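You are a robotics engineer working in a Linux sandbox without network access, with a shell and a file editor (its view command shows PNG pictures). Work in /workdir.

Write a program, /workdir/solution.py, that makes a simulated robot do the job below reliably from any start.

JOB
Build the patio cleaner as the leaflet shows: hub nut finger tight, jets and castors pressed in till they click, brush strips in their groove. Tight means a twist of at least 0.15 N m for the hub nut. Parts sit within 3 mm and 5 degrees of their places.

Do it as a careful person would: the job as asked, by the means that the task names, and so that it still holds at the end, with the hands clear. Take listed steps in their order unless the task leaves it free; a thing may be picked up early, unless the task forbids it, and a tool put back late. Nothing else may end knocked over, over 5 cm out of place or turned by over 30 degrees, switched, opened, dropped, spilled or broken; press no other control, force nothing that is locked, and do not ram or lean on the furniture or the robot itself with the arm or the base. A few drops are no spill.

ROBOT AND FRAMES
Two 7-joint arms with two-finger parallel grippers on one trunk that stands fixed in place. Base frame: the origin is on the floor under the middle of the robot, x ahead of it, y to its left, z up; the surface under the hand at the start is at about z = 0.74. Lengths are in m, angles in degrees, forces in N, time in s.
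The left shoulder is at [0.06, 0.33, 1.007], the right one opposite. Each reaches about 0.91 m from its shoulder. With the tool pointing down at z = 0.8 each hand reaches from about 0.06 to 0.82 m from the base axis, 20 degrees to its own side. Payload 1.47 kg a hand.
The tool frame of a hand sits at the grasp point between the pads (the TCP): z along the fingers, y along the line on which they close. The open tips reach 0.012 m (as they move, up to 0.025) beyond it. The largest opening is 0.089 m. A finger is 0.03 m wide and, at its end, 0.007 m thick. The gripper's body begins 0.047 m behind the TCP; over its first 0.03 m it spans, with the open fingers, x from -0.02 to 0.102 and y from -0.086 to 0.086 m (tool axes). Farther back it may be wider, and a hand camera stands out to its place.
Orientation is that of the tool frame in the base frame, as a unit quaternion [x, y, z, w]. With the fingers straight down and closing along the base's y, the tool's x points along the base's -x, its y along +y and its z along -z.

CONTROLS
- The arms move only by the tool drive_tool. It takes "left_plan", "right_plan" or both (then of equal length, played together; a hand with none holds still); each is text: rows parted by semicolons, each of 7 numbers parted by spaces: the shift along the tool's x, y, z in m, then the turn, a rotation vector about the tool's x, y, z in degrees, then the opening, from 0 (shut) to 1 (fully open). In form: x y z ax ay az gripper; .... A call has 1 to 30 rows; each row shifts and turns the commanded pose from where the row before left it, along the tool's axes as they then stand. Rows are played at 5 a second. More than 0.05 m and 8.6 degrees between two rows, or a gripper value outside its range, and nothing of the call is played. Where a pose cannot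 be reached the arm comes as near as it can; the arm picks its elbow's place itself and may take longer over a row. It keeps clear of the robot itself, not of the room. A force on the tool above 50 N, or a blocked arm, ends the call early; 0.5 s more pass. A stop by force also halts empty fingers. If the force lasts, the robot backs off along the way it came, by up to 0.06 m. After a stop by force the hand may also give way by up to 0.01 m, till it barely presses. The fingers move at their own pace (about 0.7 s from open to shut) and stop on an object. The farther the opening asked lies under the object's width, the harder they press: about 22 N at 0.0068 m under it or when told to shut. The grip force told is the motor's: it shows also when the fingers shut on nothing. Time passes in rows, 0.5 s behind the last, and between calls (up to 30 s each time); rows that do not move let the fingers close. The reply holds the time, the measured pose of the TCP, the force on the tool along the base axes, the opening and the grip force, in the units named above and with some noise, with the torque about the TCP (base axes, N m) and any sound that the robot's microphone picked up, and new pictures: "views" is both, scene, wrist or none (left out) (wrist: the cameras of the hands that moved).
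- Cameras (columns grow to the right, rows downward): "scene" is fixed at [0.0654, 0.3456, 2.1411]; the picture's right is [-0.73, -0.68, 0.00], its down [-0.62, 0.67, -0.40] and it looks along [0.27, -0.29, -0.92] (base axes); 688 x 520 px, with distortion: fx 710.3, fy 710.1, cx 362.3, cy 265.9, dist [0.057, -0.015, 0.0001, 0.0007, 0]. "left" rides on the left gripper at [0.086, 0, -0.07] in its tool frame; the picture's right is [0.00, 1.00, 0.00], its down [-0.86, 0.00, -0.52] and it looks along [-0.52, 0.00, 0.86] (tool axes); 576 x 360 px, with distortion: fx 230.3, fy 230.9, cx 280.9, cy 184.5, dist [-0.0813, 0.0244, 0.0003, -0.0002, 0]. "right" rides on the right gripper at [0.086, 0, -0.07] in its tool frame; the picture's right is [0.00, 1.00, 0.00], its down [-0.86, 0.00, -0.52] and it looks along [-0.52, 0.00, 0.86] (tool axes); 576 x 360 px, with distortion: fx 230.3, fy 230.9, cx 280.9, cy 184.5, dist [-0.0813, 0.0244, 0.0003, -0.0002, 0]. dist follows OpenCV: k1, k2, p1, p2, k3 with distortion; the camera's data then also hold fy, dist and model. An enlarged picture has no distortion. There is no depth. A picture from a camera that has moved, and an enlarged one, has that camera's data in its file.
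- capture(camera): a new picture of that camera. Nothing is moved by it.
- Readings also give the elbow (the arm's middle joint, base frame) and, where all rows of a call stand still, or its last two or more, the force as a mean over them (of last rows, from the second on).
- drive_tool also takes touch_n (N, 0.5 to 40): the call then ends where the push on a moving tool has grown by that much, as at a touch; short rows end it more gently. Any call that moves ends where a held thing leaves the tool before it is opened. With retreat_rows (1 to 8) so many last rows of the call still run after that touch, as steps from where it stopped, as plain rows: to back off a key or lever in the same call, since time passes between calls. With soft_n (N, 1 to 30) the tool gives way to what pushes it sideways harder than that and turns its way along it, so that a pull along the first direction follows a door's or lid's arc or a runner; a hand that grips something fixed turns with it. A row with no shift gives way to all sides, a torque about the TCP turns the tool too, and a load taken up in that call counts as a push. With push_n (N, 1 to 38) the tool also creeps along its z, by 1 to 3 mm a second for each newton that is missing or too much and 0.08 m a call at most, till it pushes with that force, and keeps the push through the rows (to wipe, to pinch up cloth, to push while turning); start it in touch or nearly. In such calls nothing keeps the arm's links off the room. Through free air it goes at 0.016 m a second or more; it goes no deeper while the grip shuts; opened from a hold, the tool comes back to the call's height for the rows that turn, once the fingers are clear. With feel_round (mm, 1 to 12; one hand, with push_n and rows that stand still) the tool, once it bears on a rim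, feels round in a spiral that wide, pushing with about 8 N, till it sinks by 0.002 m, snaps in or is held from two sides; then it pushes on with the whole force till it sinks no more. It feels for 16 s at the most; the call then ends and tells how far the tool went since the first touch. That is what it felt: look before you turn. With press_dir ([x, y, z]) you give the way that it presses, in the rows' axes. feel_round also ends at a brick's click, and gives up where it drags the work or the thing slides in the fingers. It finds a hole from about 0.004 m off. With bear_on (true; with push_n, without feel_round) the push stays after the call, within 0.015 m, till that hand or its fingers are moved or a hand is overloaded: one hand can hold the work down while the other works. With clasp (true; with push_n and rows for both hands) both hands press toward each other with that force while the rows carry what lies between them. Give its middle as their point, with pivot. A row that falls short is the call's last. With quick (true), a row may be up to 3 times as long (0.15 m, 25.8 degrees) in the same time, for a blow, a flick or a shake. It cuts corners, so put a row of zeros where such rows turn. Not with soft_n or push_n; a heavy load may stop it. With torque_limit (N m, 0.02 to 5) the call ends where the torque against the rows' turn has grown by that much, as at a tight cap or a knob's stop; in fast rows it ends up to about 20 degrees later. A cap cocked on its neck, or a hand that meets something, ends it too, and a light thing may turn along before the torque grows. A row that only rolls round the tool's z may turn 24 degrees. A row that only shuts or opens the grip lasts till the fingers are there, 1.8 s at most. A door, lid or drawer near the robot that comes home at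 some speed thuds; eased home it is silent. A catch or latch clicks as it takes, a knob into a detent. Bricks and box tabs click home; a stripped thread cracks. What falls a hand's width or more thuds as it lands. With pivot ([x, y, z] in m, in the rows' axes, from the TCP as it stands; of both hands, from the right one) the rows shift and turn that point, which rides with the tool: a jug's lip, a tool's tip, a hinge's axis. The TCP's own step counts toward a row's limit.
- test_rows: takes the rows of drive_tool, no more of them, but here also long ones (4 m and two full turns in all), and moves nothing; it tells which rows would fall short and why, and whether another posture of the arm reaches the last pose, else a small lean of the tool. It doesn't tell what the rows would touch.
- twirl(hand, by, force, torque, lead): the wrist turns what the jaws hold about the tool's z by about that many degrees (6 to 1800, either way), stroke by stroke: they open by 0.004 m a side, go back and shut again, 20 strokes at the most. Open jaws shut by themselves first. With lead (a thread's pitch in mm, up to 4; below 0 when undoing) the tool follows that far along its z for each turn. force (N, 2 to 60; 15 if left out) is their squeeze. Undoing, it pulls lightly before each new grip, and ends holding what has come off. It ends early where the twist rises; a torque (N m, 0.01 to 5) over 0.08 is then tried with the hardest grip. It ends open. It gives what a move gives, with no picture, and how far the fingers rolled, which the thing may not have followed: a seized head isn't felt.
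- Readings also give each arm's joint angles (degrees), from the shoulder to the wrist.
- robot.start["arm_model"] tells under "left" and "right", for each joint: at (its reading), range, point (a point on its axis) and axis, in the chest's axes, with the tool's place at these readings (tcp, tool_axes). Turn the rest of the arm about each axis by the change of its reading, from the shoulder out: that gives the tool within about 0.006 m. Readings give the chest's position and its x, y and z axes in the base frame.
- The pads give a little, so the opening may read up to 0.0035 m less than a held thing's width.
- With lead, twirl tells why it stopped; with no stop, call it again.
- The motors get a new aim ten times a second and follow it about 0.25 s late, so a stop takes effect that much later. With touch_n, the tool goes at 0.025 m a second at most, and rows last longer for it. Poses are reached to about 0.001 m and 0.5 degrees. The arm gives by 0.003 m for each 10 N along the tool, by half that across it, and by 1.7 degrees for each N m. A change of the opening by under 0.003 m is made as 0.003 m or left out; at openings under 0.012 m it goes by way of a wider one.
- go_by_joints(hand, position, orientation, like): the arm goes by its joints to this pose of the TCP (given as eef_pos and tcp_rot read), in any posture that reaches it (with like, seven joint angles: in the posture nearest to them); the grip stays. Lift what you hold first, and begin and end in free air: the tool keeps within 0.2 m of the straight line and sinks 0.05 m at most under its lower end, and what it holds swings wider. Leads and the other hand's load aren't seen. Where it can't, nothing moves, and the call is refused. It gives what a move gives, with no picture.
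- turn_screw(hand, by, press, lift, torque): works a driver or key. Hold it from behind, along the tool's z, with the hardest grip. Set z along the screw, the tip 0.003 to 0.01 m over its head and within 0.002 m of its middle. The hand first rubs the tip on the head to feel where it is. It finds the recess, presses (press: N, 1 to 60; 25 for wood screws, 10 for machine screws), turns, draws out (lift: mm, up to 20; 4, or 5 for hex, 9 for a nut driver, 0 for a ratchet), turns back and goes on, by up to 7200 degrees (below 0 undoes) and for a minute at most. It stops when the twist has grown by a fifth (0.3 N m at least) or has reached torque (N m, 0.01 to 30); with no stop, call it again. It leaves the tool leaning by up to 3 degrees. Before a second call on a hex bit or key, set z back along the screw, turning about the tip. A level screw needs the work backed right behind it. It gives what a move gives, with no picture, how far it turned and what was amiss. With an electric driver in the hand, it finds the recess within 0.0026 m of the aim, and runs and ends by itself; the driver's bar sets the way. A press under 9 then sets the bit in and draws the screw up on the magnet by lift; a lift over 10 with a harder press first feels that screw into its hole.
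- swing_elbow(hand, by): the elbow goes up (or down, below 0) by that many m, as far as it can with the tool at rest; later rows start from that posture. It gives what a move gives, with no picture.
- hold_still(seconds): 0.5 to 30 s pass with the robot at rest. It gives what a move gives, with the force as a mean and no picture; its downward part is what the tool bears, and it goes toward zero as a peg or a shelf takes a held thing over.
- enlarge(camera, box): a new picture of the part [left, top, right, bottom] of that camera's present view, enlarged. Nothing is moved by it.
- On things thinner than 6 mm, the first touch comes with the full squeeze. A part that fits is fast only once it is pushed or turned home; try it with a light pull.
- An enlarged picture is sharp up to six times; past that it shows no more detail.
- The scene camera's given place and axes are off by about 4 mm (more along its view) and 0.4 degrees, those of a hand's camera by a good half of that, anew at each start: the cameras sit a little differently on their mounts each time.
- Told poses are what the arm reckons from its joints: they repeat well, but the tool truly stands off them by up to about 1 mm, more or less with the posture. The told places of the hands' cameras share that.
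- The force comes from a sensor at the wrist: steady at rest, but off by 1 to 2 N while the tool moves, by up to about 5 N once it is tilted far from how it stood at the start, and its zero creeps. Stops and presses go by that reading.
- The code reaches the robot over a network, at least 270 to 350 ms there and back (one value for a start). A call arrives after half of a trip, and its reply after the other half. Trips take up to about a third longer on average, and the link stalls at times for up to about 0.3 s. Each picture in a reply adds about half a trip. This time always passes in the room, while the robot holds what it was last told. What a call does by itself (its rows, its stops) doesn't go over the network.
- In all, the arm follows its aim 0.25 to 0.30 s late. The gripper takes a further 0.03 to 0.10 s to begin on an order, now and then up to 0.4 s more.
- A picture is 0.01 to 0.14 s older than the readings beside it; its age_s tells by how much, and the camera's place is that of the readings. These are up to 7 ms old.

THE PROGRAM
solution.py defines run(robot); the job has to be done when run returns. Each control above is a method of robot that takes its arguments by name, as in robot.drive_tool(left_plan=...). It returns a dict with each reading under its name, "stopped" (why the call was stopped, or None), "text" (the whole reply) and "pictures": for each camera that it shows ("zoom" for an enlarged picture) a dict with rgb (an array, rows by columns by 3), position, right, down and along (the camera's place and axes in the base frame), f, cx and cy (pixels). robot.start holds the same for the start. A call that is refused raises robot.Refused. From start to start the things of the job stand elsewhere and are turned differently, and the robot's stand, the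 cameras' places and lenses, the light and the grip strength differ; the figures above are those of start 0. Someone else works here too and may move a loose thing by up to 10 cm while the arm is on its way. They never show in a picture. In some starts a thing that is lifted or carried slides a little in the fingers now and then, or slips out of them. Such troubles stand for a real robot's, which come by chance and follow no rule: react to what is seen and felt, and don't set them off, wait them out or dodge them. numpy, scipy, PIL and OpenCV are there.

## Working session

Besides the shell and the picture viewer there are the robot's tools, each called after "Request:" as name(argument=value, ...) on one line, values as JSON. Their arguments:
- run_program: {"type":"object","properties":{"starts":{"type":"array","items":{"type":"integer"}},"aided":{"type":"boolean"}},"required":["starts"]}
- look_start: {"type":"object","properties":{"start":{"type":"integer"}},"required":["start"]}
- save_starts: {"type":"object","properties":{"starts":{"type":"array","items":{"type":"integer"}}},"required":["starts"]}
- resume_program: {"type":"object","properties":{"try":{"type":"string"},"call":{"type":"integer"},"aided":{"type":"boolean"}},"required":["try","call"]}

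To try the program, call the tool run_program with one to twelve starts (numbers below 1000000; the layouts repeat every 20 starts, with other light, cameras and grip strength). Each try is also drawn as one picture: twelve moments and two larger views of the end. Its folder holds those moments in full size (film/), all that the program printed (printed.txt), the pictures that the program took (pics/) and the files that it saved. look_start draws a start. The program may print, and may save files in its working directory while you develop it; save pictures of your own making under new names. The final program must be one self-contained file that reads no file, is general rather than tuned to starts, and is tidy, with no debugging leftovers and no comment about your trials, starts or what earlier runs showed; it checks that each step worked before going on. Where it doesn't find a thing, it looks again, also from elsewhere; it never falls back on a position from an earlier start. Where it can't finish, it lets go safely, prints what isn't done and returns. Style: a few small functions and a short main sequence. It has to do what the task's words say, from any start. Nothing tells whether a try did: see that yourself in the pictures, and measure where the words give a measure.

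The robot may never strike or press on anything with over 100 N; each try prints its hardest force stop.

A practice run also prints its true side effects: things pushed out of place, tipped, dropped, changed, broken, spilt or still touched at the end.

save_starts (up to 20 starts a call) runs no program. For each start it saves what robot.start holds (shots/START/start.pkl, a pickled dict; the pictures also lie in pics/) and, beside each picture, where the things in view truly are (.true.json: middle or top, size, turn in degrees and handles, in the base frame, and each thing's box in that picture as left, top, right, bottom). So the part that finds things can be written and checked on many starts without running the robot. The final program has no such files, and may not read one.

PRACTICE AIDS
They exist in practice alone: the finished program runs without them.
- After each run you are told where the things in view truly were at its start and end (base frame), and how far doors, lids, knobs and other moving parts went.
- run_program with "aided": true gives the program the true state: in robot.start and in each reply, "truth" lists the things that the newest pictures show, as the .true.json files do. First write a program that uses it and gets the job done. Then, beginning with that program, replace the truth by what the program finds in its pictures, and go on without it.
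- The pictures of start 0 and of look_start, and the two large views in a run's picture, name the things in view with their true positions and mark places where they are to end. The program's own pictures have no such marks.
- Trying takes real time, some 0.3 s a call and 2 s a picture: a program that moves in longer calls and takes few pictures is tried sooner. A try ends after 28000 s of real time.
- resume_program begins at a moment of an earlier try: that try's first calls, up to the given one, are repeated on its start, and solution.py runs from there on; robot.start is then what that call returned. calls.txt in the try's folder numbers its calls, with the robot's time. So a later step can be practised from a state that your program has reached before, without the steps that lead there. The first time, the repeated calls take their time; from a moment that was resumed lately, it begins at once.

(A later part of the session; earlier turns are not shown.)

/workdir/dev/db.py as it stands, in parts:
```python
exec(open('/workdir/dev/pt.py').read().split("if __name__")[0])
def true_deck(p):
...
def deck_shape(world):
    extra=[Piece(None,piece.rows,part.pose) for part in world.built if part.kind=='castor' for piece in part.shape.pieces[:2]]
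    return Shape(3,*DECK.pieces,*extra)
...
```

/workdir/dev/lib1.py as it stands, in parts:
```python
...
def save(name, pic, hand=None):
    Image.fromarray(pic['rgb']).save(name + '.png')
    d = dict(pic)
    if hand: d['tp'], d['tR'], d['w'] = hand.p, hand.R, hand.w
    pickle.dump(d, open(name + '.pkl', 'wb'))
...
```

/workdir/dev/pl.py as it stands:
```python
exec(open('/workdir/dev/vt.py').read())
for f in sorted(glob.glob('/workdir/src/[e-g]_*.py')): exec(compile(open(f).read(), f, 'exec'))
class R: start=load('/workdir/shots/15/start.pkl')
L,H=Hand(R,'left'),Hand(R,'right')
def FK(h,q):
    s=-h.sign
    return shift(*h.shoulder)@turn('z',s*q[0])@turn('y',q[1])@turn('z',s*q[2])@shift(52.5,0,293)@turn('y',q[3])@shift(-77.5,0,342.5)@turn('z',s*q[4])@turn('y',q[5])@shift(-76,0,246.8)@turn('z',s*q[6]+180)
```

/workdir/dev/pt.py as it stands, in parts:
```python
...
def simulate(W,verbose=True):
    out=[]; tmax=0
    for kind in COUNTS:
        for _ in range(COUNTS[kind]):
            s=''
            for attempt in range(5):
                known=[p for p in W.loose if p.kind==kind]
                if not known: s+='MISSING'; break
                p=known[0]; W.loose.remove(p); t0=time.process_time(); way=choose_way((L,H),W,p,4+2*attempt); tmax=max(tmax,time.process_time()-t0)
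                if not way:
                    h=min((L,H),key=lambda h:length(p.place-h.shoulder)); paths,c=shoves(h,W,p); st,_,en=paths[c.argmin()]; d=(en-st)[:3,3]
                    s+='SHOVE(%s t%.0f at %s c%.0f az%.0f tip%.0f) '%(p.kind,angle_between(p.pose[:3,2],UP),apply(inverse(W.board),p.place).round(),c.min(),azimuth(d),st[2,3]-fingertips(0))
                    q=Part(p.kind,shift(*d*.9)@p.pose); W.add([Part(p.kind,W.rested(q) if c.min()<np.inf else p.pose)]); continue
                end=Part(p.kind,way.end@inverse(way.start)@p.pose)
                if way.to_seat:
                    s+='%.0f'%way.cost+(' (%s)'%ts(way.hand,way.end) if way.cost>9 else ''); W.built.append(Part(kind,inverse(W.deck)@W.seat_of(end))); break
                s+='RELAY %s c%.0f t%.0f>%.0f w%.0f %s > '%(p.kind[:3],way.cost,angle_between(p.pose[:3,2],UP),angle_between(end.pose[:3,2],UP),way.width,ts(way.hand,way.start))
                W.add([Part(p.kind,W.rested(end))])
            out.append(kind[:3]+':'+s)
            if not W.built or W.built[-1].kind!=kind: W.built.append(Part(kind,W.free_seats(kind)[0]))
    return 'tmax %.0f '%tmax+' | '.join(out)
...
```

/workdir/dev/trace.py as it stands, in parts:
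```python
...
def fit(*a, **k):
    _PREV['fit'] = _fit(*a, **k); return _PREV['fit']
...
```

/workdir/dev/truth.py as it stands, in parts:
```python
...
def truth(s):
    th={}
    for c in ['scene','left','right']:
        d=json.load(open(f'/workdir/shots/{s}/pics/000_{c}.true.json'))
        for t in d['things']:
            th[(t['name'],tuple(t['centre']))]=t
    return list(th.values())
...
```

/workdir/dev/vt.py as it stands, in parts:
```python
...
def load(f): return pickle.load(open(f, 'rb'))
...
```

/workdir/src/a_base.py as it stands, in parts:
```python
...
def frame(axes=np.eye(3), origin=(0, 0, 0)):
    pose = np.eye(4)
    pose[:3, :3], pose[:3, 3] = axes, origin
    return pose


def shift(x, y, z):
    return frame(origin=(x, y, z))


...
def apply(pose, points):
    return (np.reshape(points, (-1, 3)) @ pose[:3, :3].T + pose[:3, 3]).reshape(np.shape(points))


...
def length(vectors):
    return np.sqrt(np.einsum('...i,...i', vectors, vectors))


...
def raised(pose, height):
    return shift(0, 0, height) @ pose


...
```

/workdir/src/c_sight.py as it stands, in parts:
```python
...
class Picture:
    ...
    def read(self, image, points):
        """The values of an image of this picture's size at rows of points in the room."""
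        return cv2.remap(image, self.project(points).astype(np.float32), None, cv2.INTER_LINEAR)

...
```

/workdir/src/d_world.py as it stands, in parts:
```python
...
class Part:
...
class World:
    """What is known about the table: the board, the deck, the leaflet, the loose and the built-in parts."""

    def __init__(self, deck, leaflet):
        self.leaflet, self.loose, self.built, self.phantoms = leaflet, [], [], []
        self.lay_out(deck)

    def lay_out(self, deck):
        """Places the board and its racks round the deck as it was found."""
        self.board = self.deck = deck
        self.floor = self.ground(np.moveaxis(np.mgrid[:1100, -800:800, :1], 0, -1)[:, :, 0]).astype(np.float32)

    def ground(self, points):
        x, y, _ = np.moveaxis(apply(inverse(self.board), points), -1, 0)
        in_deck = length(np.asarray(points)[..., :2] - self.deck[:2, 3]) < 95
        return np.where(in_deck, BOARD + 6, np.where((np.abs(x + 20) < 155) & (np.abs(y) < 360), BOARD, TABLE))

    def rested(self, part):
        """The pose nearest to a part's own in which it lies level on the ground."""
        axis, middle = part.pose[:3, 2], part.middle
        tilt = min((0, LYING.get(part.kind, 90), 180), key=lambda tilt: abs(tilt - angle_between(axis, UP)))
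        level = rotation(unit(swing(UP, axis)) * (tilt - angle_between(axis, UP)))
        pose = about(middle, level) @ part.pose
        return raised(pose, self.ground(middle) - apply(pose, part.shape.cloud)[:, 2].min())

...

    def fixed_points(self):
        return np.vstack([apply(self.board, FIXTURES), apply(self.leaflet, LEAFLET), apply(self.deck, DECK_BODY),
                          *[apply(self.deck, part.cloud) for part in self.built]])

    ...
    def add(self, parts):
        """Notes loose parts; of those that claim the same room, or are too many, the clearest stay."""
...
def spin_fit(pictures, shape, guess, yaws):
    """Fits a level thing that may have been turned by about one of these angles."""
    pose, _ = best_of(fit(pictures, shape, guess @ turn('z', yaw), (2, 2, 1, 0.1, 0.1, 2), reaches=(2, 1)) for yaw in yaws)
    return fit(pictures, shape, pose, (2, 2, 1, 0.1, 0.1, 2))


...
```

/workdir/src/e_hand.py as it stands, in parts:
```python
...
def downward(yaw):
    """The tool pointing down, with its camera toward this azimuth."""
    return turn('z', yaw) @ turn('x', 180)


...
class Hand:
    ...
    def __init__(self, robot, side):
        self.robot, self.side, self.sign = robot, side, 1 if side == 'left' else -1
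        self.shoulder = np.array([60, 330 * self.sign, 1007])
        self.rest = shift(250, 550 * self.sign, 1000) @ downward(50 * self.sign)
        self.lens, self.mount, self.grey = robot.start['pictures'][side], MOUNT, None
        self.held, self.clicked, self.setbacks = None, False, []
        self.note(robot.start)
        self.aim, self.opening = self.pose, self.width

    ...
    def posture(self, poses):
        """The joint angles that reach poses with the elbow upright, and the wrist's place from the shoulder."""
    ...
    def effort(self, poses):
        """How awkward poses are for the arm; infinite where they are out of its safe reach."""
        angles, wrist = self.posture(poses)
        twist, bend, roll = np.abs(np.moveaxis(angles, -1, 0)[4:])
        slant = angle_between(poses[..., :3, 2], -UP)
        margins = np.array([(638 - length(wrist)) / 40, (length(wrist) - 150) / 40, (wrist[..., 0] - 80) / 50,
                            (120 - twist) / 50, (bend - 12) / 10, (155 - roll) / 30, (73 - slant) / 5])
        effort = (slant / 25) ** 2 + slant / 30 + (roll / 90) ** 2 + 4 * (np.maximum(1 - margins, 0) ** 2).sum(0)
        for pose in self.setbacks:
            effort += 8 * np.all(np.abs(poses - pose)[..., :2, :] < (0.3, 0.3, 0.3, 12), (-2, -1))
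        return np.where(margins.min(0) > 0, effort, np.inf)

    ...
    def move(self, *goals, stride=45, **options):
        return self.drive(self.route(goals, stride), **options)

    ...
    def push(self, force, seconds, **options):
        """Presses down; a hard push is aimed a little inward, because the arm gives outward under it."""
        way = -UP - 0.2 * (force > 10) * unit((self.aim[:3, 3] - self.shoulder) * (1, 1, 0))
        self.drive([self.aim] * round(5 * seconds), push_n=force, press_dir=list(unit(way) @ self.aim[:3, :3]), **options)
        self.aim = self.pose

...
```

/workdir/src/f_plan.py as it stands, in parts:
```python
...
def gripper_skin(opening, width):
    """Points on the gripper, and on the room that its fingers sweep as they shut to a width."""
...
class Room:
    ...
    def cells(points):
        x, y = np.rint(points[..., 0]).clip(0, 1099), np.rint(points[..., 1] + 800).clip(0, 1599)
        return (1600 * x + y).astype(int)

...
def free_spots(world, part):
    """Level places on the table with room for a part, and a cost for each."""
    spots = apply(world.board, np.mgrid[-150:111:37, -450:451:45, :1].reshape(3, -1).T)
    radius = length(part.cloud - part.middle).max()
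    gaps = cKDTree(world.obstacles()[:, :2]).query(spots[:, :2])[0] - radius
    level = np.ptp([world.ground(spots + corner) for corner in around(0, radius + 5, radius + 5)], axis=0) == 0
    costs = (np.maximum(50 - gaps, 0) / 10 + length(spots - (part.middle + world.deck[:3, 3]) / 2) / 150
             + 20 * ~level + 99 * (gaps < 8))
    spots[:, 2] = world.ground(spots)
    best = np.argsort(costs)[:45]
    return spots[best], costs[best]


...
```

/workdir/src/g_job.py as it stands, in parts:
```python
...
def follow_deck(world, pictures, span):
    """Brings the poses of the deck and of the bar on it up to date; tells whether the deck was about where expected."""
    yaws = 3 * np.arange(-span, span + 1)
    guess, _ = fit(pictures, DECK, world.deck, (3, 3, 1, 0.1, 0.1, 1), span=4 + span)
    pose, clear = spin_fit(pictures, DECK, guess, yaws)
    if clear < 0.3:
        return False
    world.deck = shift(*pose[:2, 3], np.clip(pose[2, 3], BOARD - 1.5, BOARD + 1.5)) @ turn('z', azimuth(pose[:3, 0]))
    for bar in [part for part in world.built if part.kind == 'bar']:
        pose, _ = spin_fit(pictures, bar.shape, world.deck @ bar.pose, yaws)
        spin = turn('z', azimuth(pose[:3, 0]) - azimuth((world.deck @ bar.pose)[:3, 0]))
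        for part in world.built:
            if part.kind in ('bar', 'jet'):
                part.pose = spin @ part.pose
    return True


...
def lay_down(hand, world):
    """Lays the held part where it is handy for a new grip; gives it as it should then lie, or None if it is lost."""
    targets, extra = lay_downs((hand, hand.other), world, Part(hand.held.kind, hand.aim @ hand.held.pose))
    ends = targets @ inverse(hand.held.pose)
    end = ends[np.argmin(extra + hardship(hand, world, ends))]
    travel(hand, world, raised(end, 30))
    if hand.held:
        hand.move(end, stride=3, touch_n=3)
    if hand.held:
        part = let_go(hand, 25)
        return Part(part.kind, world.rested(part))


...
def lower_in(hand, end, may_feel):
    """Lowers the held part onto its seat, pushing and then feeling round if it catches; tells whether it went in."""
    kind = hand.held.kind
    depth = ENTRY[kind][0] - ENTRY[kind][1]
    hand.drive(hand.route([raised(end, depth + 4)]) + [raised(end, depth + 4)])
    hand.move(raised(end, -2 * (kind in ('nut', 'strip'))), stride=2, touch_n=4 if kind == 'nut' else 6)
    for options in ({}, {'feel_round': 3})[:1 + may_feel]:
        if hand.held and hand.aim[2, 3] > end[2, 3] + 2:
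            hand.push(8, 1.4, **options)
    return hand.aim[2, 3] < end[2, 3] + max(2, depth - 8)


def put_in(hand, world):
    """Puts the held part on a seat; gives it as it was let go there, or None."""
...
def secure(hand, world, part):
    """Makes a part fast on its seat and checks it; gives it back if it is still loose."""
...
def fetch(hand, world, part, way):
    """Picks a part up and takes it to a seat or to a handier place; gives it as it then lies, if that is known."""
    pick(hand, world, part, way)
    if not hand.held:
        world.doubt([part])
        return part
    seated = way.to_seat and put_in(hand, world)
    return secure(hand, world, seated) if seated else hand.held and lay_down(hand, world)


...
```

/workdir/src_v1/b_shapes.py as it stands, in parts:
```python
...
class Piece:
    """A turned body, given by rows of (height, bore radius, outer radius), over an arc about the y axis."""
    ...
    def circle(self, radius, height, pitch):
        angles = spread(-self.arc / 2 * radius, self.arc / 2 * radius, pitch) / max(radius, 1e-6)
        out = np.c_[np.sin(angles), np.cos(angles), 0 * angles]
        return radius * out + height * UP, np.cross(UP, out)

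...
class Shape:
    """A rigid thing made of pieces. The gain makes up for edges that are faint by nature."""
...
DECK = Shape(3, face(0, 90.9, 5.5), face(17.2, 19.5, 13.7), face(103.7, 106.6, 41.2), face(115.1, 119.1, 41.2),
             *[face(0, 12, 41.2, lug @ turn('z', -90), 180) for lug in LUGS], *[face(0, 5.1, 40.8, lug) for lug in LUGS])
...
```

```bash
cd /workdir; python3 - <<'EOF'
def sub(f, a, b, n=1):
    s=open(f).read(); assert s.count(a)>=1, (f,a); open(f,'w').write(s.replace(a,b) if n==0 else s.replace(a,b,n))
sub('src/d_world.py', '''    def fixed_points(self):''', '''    def deck_shape(self):
        """The deck with the castors that cover its lugs by now."""
        return Shape(3, *DECK.pieces, *[Piece(None, piece.rows, part.pose) for part in self.built if part.kind == 'castor'
                                        for piece in part.shape.pieces[:2]])

    def fixed_points(self):''')
sub('src/d_world.py', "self.leaflet, self.loose, self.built, self.phantoms = leaflet, [], [], []", "self.leaflet, self.loose, self.built, self.phantoms, self.snags = leaflet, [], [], [], []")
sub('src/d_world.py', '''    """What is known about the table: the board, the deck, the leaflet, the loose and the built-in parts."""''', '''    """What is known about the table: the board, the deck, the leaflet, the loose and the built-in parts.

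    Built-in parts have their poses in the deck's frame. Phantoms are sightings that a closer look didn't bear
    out, snags are places from which a part could not be taken straight to its seat.
    """''')
sub('src/g_job.py', '''    yaws = 3 * np.arange(-span, span + 1)
    guess, _ = fit(pictures, DECK, world.deck, (3, 3, 1, 0.1, 0.1, 1), span=4 + span)
    pose, clear = spin_fit(pictures, DECK, guess, yaws)
''', '''    shape, yaws = world.deck_shape(), 3 * np.arange(-span, span + 1)
    guess, _ = fit(pictures, shape, world.deck, (3, 3, 1, 0.1, 0.1, 1), span=4 + span)
    pose, clear = spin_fit(pictures, shape, guess, yaws)
''')
sub('src/e_hand.py', "shift(250, 550 * self.sign, 1000) @ downward(50 * self.sign)", "shift(110, 630 * self.sign, 1030) @ downward(80 * self.sign)")
sub('src/e_hand.py', '''        margins = np.array([(638 - length(wrist)) / 40, (length(wrist) - 150) / 40, (wrist[..., 0] - 80) / 50,
                            (120 - twist) / 50, (bend - 12) / 10, (155 - roll) / 30, (73 - slant) / 5])
''', '''        reach, ahead = length(wrist), wrist[..., 0]
        from_other_arm = np.hypot(ahead - 40, np.maximum(self.sign * wrist[..., 1] + 630, 0))
        margins = np.array([(638 - reach) / 40, (reach - 150) / 40, (ahead - 80) / 50, (from_other_arm - 240) / 40,
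                            (120 - twist) / 50, (bend - 12) / 10, (155 - roll) / 30, (73 - slant) / 5])
''')
sub('src/f_plan.py', '''             + 20 * ~level + 99 * (gaps < 8))''', '''             + 20 * ~level + 99 * (gaps < 8) + 6 * sum(length(spots - snag) < 70 for snag in world.snags))''')
sub('src/g_job.py', '''    seated = way.to_seat and put_in(hand, world)
    return secure(hand, world, seated) if seated else hand.held and lay_down(hand, world)
''', '''    if way.to_seat and (seated := put_in(hand, world)):
        return secure(hand, world, seated)
    world.snags.append(part.middle)
    return hand.held and lay_down(hand, world)
''')
sub('src/g_job.py', "        hand.move(end, stride=3, touch_n=3)\n    if hand.held:\n        part = let_go", "        hand.move(raised(end, -12 * (hand.held.kind == 'strip')), stride=2, touch_n=3)\n    if hand.held:\n        part = let_go")
sub('src/g_job.py', '''    for options in ({}, {'feel_round': 3})[:1 + may_feel]:
        if hand.held and hand.aim[2, 3] > end[2, 3] + 2:
            hand.push(8, 1.4, **options)
''', '''    if hand.held and hand.aim[2, 3] > end[2, 3] + 2:
        hand.push(8, min(1 + (hand.aim - end)[2, 3] / 6, 6))
    if hand.held and hand.aim[2, 3] > end[2, 3] + 2 and may_feel:
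        hand.push(8, 1, feel_round=3)
''')
sub('dev/pt.py', "                W.add([Part(p.kind,W.rested(end))])", "                W.snags.append(p.middle); W.add([Part(p.kind,W.rested(end))])")
EOF
export OMP_NUM_THREADS=1; python3 - <<'EOF'
exec(open('/workdir/dev/pl.py').read())
print(L.effort(L.rest), L.posture(L.rest), H.posture(H.rest))
EOF
python3 dev/pt.py '009*,010*' | sed -E 's/ \((l|r) lean[^)]*\)//g; s/ (l|r) lean[0-9]+\/[-+][0-9]+ roll-?[0-9]+//g; s/RELAY (jet|cas) /R/g; s/ t9[0-9]>9[03]//g; s/bea.*nut:[0-9]+ //'
```

```text
inf (array([-80.54, -34.56,   0.  , 137.54,   0.  ,  77.02,  -0.54]), array([ 37.51, 225.03, 269.8 ])) (array([-80.54, -34.56,  -0.  , 137.54,  -0.  ,  77.02,  -0.54]), array([  37.51, -225.03,  269.8 ]))
009_start13 tmax 1 | jet:Rc25 w18 > 17 | jet:20 | cas:Rc27 w42 > 14 | cas:Rc35 w42 > 13 | cas:15 | cas:Rc25 w42 > 14 | str:1 | str:1 | str:2 | str:2
010_start1 tmax 1 | jet:Rc44 w24 > 16 | jet:Rc33 w24 > 17 | cas:16 | cas:Rc26 w10 > 13 | cas:21 | cas:0 | str:1 | str:2 | str:2 | str:2
010_start10 tmax 1 | jet:Rc28 w18 > 16 | jet:Rc30 w18 > 22 | cas:Rc24 w26 > 13 | cas:17 | cas:Rc28 w42 > 13 | cas:Rc51 w10 > 14 | str:1 | str:2 | str:2 | str:2
010_start15 tmax 1 | jet:20 | jet:Rc52 w10 > 16 | cas:26 | cas:Rc30 w26 > 14 | cas:SHOVE(castor t90 at [  33. -196.   13.] c-11 az105 tip769) Rc27 w26 > 14 | cas:Rc28 w42 > 17 | str:RELAY str c23 t91>35 w31 > 0 | str:1 | str:2 | str:2
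010_start16 tmax 1 | jet:Rc25 w18 > 16 | jet:17 | cas:Rc41 t131>125 w26 > 13 | cas:Rc22 w26 > 13 | cas:16 | cas:Rc41 w10 > 16 | str:RELAY str c23 t92>35 w31 > 1 | str:1 | str:2 | str:3
010_start2 tmax 1 | jet:1 | jet:Rc34 w18 > 16 | cas:18 | cas:25 | cas:Rc22 w26 > 14 | cas:19 | str:1 | str:2 | str:2 | str:2
010_start3 tmax 1 | jet:1 | jet:Rc26 w18 > 16 | cas:Rc24 w26 > 14 | cas:Rc30 w10 > 14 | cas:Rc25 w26 > 15 | cas:Rc30 t102>90 w26 > 15 | str:1 | str:2 | str:3 | str:5
010_start5 tmax 1 | jet:Rc41 w24 > 18 | jet:Rc28 w18 > 18 | cas:Rc27 w26 > 14 | cas:19 | cas:0 | cas:Rc29 w10 > 16 | str:1 | str:2 | str:5 | str:7
010_start8 tmax 2 | jet:Rc41 w18 > Rc27 w18 > 17 | jet:SHOVE(jet t93 at [ -26. -265.    9.] c-30 az180 tip764) 20 | cas:20 | cas:Rc35 w26 > 14 | cas:Rc27 w42 > 14 | cas:Rc40 w42 > 16 | str:1 | str:2 | str:2 | str:2
```

```bash
cd /workdir; python3 - <<'EOF'
from PIL import Image
import glob
ims=[Image.open(f'shots/{s}/pics/000_scene.png').resize((400,302)) for s in (1,2,3,4,6,9)]
M=Image.new('RGB',(1200,604))
for i,m in enumerate(ims): M.paste(m,(i%3*400,i//3*302))
M.save('pics/a.png')
EOF
ls runs/012_start15/film | head -20 | tr '\n' ' '
```

```text
00_0s.png 01_65s.png 02_120s.png 03_198s.png 04_322s.png 05_605s.png 06_941s.png 07_1162s.png 08_1431s.png 09_1759s.png 10_2165s.png 11_2409s.png 
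```

View /workdir/pics/a.png

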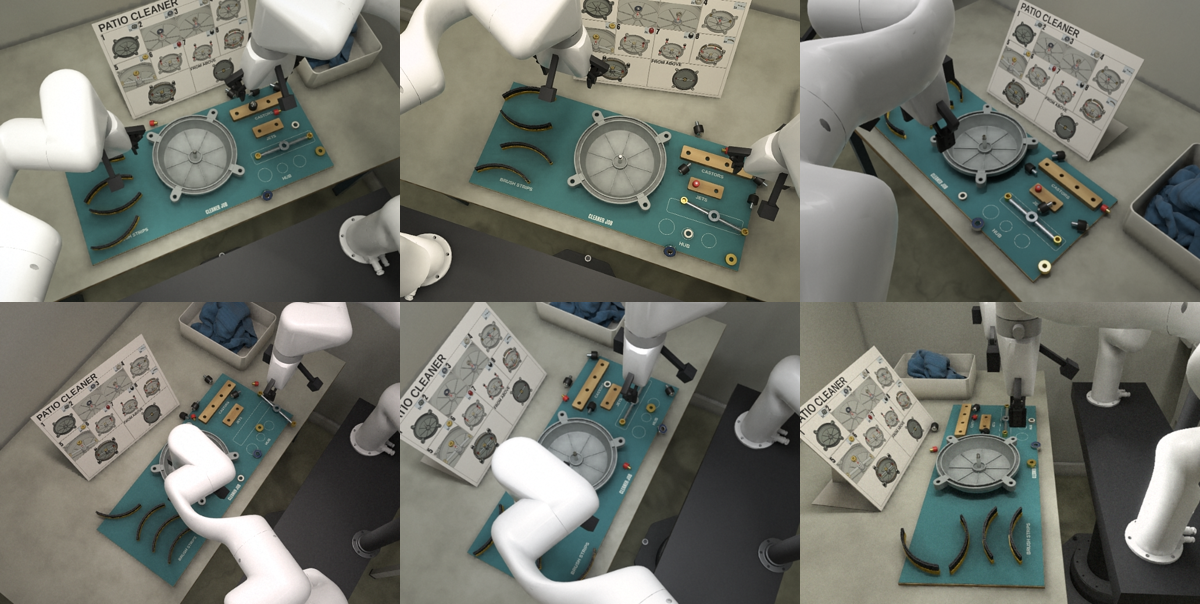

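```bash
cd /workdir; python3 - <<'EOF'
from PIL import Image, ImageEnhance
import numpy as np, json, cv2, sys
sys.path.insert(0,'dev'); from truth import truth
ims=[]
for s in (9,4):
    im=np.array(ImageEnhance.Brightness(Image.open(f'shots/{s}/pics/000_scene.png').convert('RGB')).enhance(1.8))
    c=json.load(open(f'shots/{s}/pics/000_scene.json')); D=[t for t in truth(s) if 'deck' in t['name']][0]['centre']; print(s,D,c.keys())
    R=np.array([c['right'],c['down'],c['along']]); K=np.array([[c['f'],0,c['cx']],[0,c['fy'],c['cy']],[0,0,1]])
    for y in (-.7,-.8,-.9,-1.,-1.1,-1.2,-1.3):
        P=np.array([(x,y,0) for x in np.linspace(-.3,.5,30)]); uv=cv2.projectPoints((P-c['position'])@R.T,np.zeros(3),np.zeros(3),K,np.array(c['dist']))[0][:,0]
        for u,v in uv: cv2.circle(im,(int(u),int(v)),1,(255,0,0) if y!=-1. else (255,255,0),-1)
    ims.append(im[:330,330:])
Image.fromarray(np.hstack(ims)).resize((1074,495)).save('pics/a.png')
EOF
```

```text
9 [0.495, 0.1, 0.779] dict_keys(['position', 'right', 'down', 'along', 'f', 'cx', 'cy', 'fy', 'dist', 'model', 'age_s'])
4 [0.495, 0.1, 0.779] dict_keys(['position', 'right', 'down', 'along', 'f', 'cx', 'cy', 'fy', 'dist', 'model', 'age_s'])
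```

View /workdir/pics/a.png

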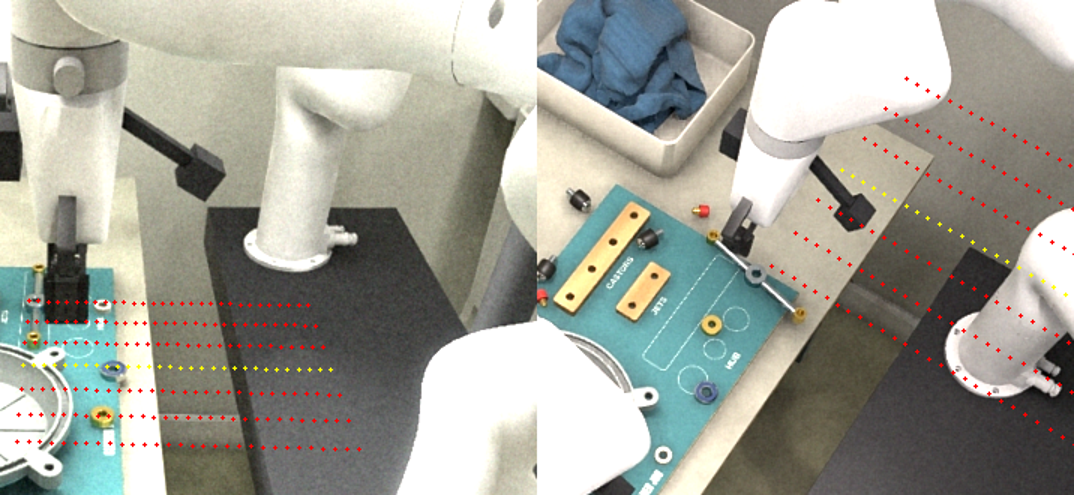

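```bash
cd /workdir; python3 - <<'EOF'
def sub(f, a, b, n=1):
    s=open(f).read(); assert s.count(a)>=1, (f,a); open(f,'w').write(s.replace(a,b) if n==0 else s.replace(a,b,n))
sub('src/e_hand.py', "shift(110, 630 * self.sign, 1030) @ downward(80 * self.sign)", "shift(230, 530 * self.sign, 1030) @ downward(45 * self.sign)")
sub('src/d_world.py', '''        """Places the board and its racks round the deck as it was found."""''', '''        """Places the board and its racks round the deck as it was found; the hands stay between the table's ends."""''')
sub('src/d_world.py', '''        self.floor = self.ground(np.moveaxis(np.mgrid[:1100, -800:800, :1], 0, -1)[:, :, 0]).astype(np.float32)
''', '''        cells = np.moveaxis(np.mgrid[:1100, -800:800, :1], 0, -1)[:, :, 0]
        self.floor = np.where(np.abs(cells[..., 1] - deck[1, 3]) < 760, self.ground(cells), 2000).astype(np.float32)
''')
EOF
python3 - <<'EOF'
exec(open('/workdir/dev/pl.py').read())
print(L.effort(L.rest), L.posture(L.rest)); s=apply(H.rest,gripper_skin(89,89)); print(s.min(0),s.max(0))
EOF
cat > dev/only.py <<'EOF'

_install = install
def install(hands, world, kind):
    return _install(hands, world, kind) if kind == 'strip' else True
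EOF
dev/mk.sh src/[a-g]_*.py dev/wrap.py dev/trace.py dev/only.py
```

```text
0.13870780589587012 (array([-49.64, -43.58,   0.  , 142.87,   0.  ,  80.71,  -4.64]), array([120.78, 142.09, 269.8 ]))
[ 128.18 -631.82 1017.99] [ 331.82 -428.18 1360.  ]
```

Request:
run_program(starts=[15,16], aided=true)

```text
start 15: the program ran to its end; ended at 442 s after 190 calls; force stops 0; side effects: none; picture: runs/013_start15/film.png
truly, at the start (base frame, m): ball bearing middle [0.271, -0.222, 0.755], turned -100.0 degrees; nylon sleeve middle [0.451, -0.435, 0.755], turned -161.0 degrees; spray bar middle [0.377, -0.35, 0.758], turned -90.0 degrees; brush strip middle [0.285, 0.153, 0.766], turned -81.0 degrees; brush strip middle [0.395, 0.14, 0.766], turned -90.0 degrees; brush strip middle [0.457, 0.14, 0.766], turned -90.0 degrees; brush strip middle [0.613, 0.23, 0.755], turned 108.0 degrees; hub nut middle [0.324, -0.415, 0.757], turned -34.0 degrees; water jet middle [0.57, -0.303, 0.759], turned 5.0 degrees; water jet middle [0.481, -0.349, 0.759], turned 176.0 degrees; ball castor middle [0.603, -0.253, 0.753], turned 82.0 degrees; ball castor middle [0.482, -0.292, 0.763], turned 135.0 degrees; ball castor middle [0.569, -0.37, 0.764], turned 156.0 degrees; ball castor middle [0.482, -0.434, 0.764], turned 158.0 degrees; cleaner deck middle [0.445, -0.1, 0.779], turned -90.0 degrees; cleaner job board middle [0.425, -0.1, 0.754], turned -90.0 degrees
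truly, at the end (base frame, m): ball bearing middle [0.271, -0.222, 0.755], turned -100.0 degrees; nylon sleeve middle [0.451, -0.435, 0.755], turned -161.0 degrees; spray bar middle [0.377, -0.35, 0.758], turned -90.0 degrees; brush strip middle [0.544, -0.1, 0.8], turned -90.0 degrees; brush strip middle [0.445, -0.001, 0.8], turned 0.0 degrees; brush strip middle [0.445, -0.198, 0.8], turned 180.0 degrees; brush strip middle [0.347, -0.1, 0.8], turned 90.0 degrees; hub nut middle [0.324, -0.415, 0.757], turned -34.0 degrees; water jet middle [0.57, -0.303, 0.759], turned 5.0 degrees; water jet middle [0.481, -0.349, 0.759], turned 177.0 degrees; ball castor middle [0.603, -0.253, 0.753], turned 82.0 degrees; ball castor middle [0.482, -0.292, 0.763], turned 135.0 degrees; ball castor middle [0.569, -0.37, 0.764], turned 156.0 degrees; ball castor middle [0.482, -0.434, 0.764], turned 158.0 degrees

start 16: the program ran to its end; ended at 1081 s after 400 calls; force stops 0; side effects: none; picture: runs/013_start16/film.png
truly, at the start (base frame, m): ball bearing middle [0.392, -0.086, 0.755], turned -167.0 degrees; nylon sleeve middle [0.385, -0.251, 0.755], turned 10.0 degrees; spray bar middle [0.466, -0.29, 0.758], turned -107.0 degrees; brush strip middle [0.433, 0.29, 0.766], turned -90.0 degrees; brush strip middle [0.495, 0.29, 0.766], turned -90.0 degrees; brush strip middle [0.571, 0.328, 0.766], turned -62.0 degrees; brush strip middle [0.717, 0.363, 0.755], turned -93.0 degrees; hub nut middle [0.563, -0.256, 0.757], turned 58.0 degrees; water jet middle [0.679, -0.137, 0.759], turned 124.0 degrees; water jet middle [0.579, -0.301, 0.759], turned -115.0 degrees; ball castor middle [0.531, -0.102, 0.764], turned 103.0 degrees; ball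 castor middle [0.582, -0.14, 0.764], turned 145.0 degrees; ball castor middle [0.664, -0.321, 0.757], turned -95.0 degrees; ball castor middle [0.693, -0.219, 0.754], turned 85.0 degrees; cleaner deck middle [0.545, 0.05, 0.779], turned -90.0 degrees; cleaner job board middle [0.525, 0.05, 0.754], turned -90.0 degrees
truly, at the end (base frame, m): ball bearing middle [0.392, -0.086, 0.755], turned -167.0 degrees; nylon sleeve middle [0.385, -0.251, 0.755], turned 10.0 degrees; spray bar middle [0.466, -0.29, 0.758], turned -107.0 degrees; brush strip middle [0.545, -0.049, 0.8], turned 180.0 degrees; brush strip middle [0.545, 0.149, 0.8], turned 0.0 degrees; brush strip middle [0.644, 0.05, 0.8], turned -90.0 degrees; brush strip middle [0.794, 0.334, 0.755], turned -96.0 degrees; hub nut middle [0.563, -0.256, 0.757], turned 58.0 degrees; water jet middle [0.679, -0.137, 0.759], turned 124.0 degrees; water jet middle [0.579, -0.301, 0.759], turned -115.0 degrees; ball castor middle [0.531, -0.102, 0.764], turned 103.0 degrees; ball castor middle [0.582, -0.14, 0.764], turned 145.0 degrees; ball castor middle [0.664, -0.321, 0.757], turned -95.0 degrees; ball castor middle [0.693, -0.219, 0.754], turned 87.0 degrees
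Not done: 1 x bearing, 1 x sleeve, 1 x bar, 1 x nut, 2 x jet, 4 x castor, 1 x strip
```

```bash
cd /workdir; python3 dev/sum.py 013; wc -l src/*.py; cat dev/lg.sh; wc -l runs/013_start16/log.txt
```

```text
15: str relay. | str | str | str ['END 441s']
16: str NOPLAN@163 SHOVE@180 NOPLAN@190 SHOVE@207 NOPLAN@217 SHOVE@235 NOPLAN@246 SHOVE@264 NOPLAN@275 SHOVE@291 NOPLAN@301 SHOVE@319 NOPLAN@328 SHOVE@345 NOPLAN@356 SHOVE@372 none@386 NOPLAN@414 SHOVE@434. | str | str | str!FAIL NOPLAN@693 SHOVE@698 NOPLAN@722 SHOVE@728 NOPLAN@751 SHOVE@757 NOPLAN@783 SHOVE@788 NOPLAN@812 SHOVE@818 NOPLAN@841 SHOVE@847 NOPLAN@871 SHOVE@877 NOPLAN@901 SHOVE@907 NOPLAN@932 SHOVE@939 NOPLAN@963 SHOVE@969 NOPLAN@993 SHOVE@999 NOPLAN@1024 SHOVE@1030 NOPLAN@1054 SHOVE@1059 ['END 1080s']
  106 src/a_base.py
  103 src/b_shapes.py
  164 src/c_sight.py
  246 src/d_world.py
  185 src/e_hand.py
  268 src/f_plan.py
  385 src/g_job.py
 1457 total
#!/bin/bash
# usage: lg.sh rundir from to [width]  (robot time window)
awk -v a=$2 -v b=$3 '($1+0>=a && $1+0<=b)' /workdir/runs/$1/log.txt | sed -E "s/ +/ /g; s/ \]/]/g; s/\[ /[/g; s/ q \[[^]]*\]//; s/\{'touch_n': ([0-9]+)\}/touch\1/; s/\[0s\] //" | grep -v -E "^ ?[0-9.]+ #[0-9]+ [lr] touch[0-9]+ .*\[\]$" | cut -c1-${4:-200}
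143 runs/013_start16/log.txt
```

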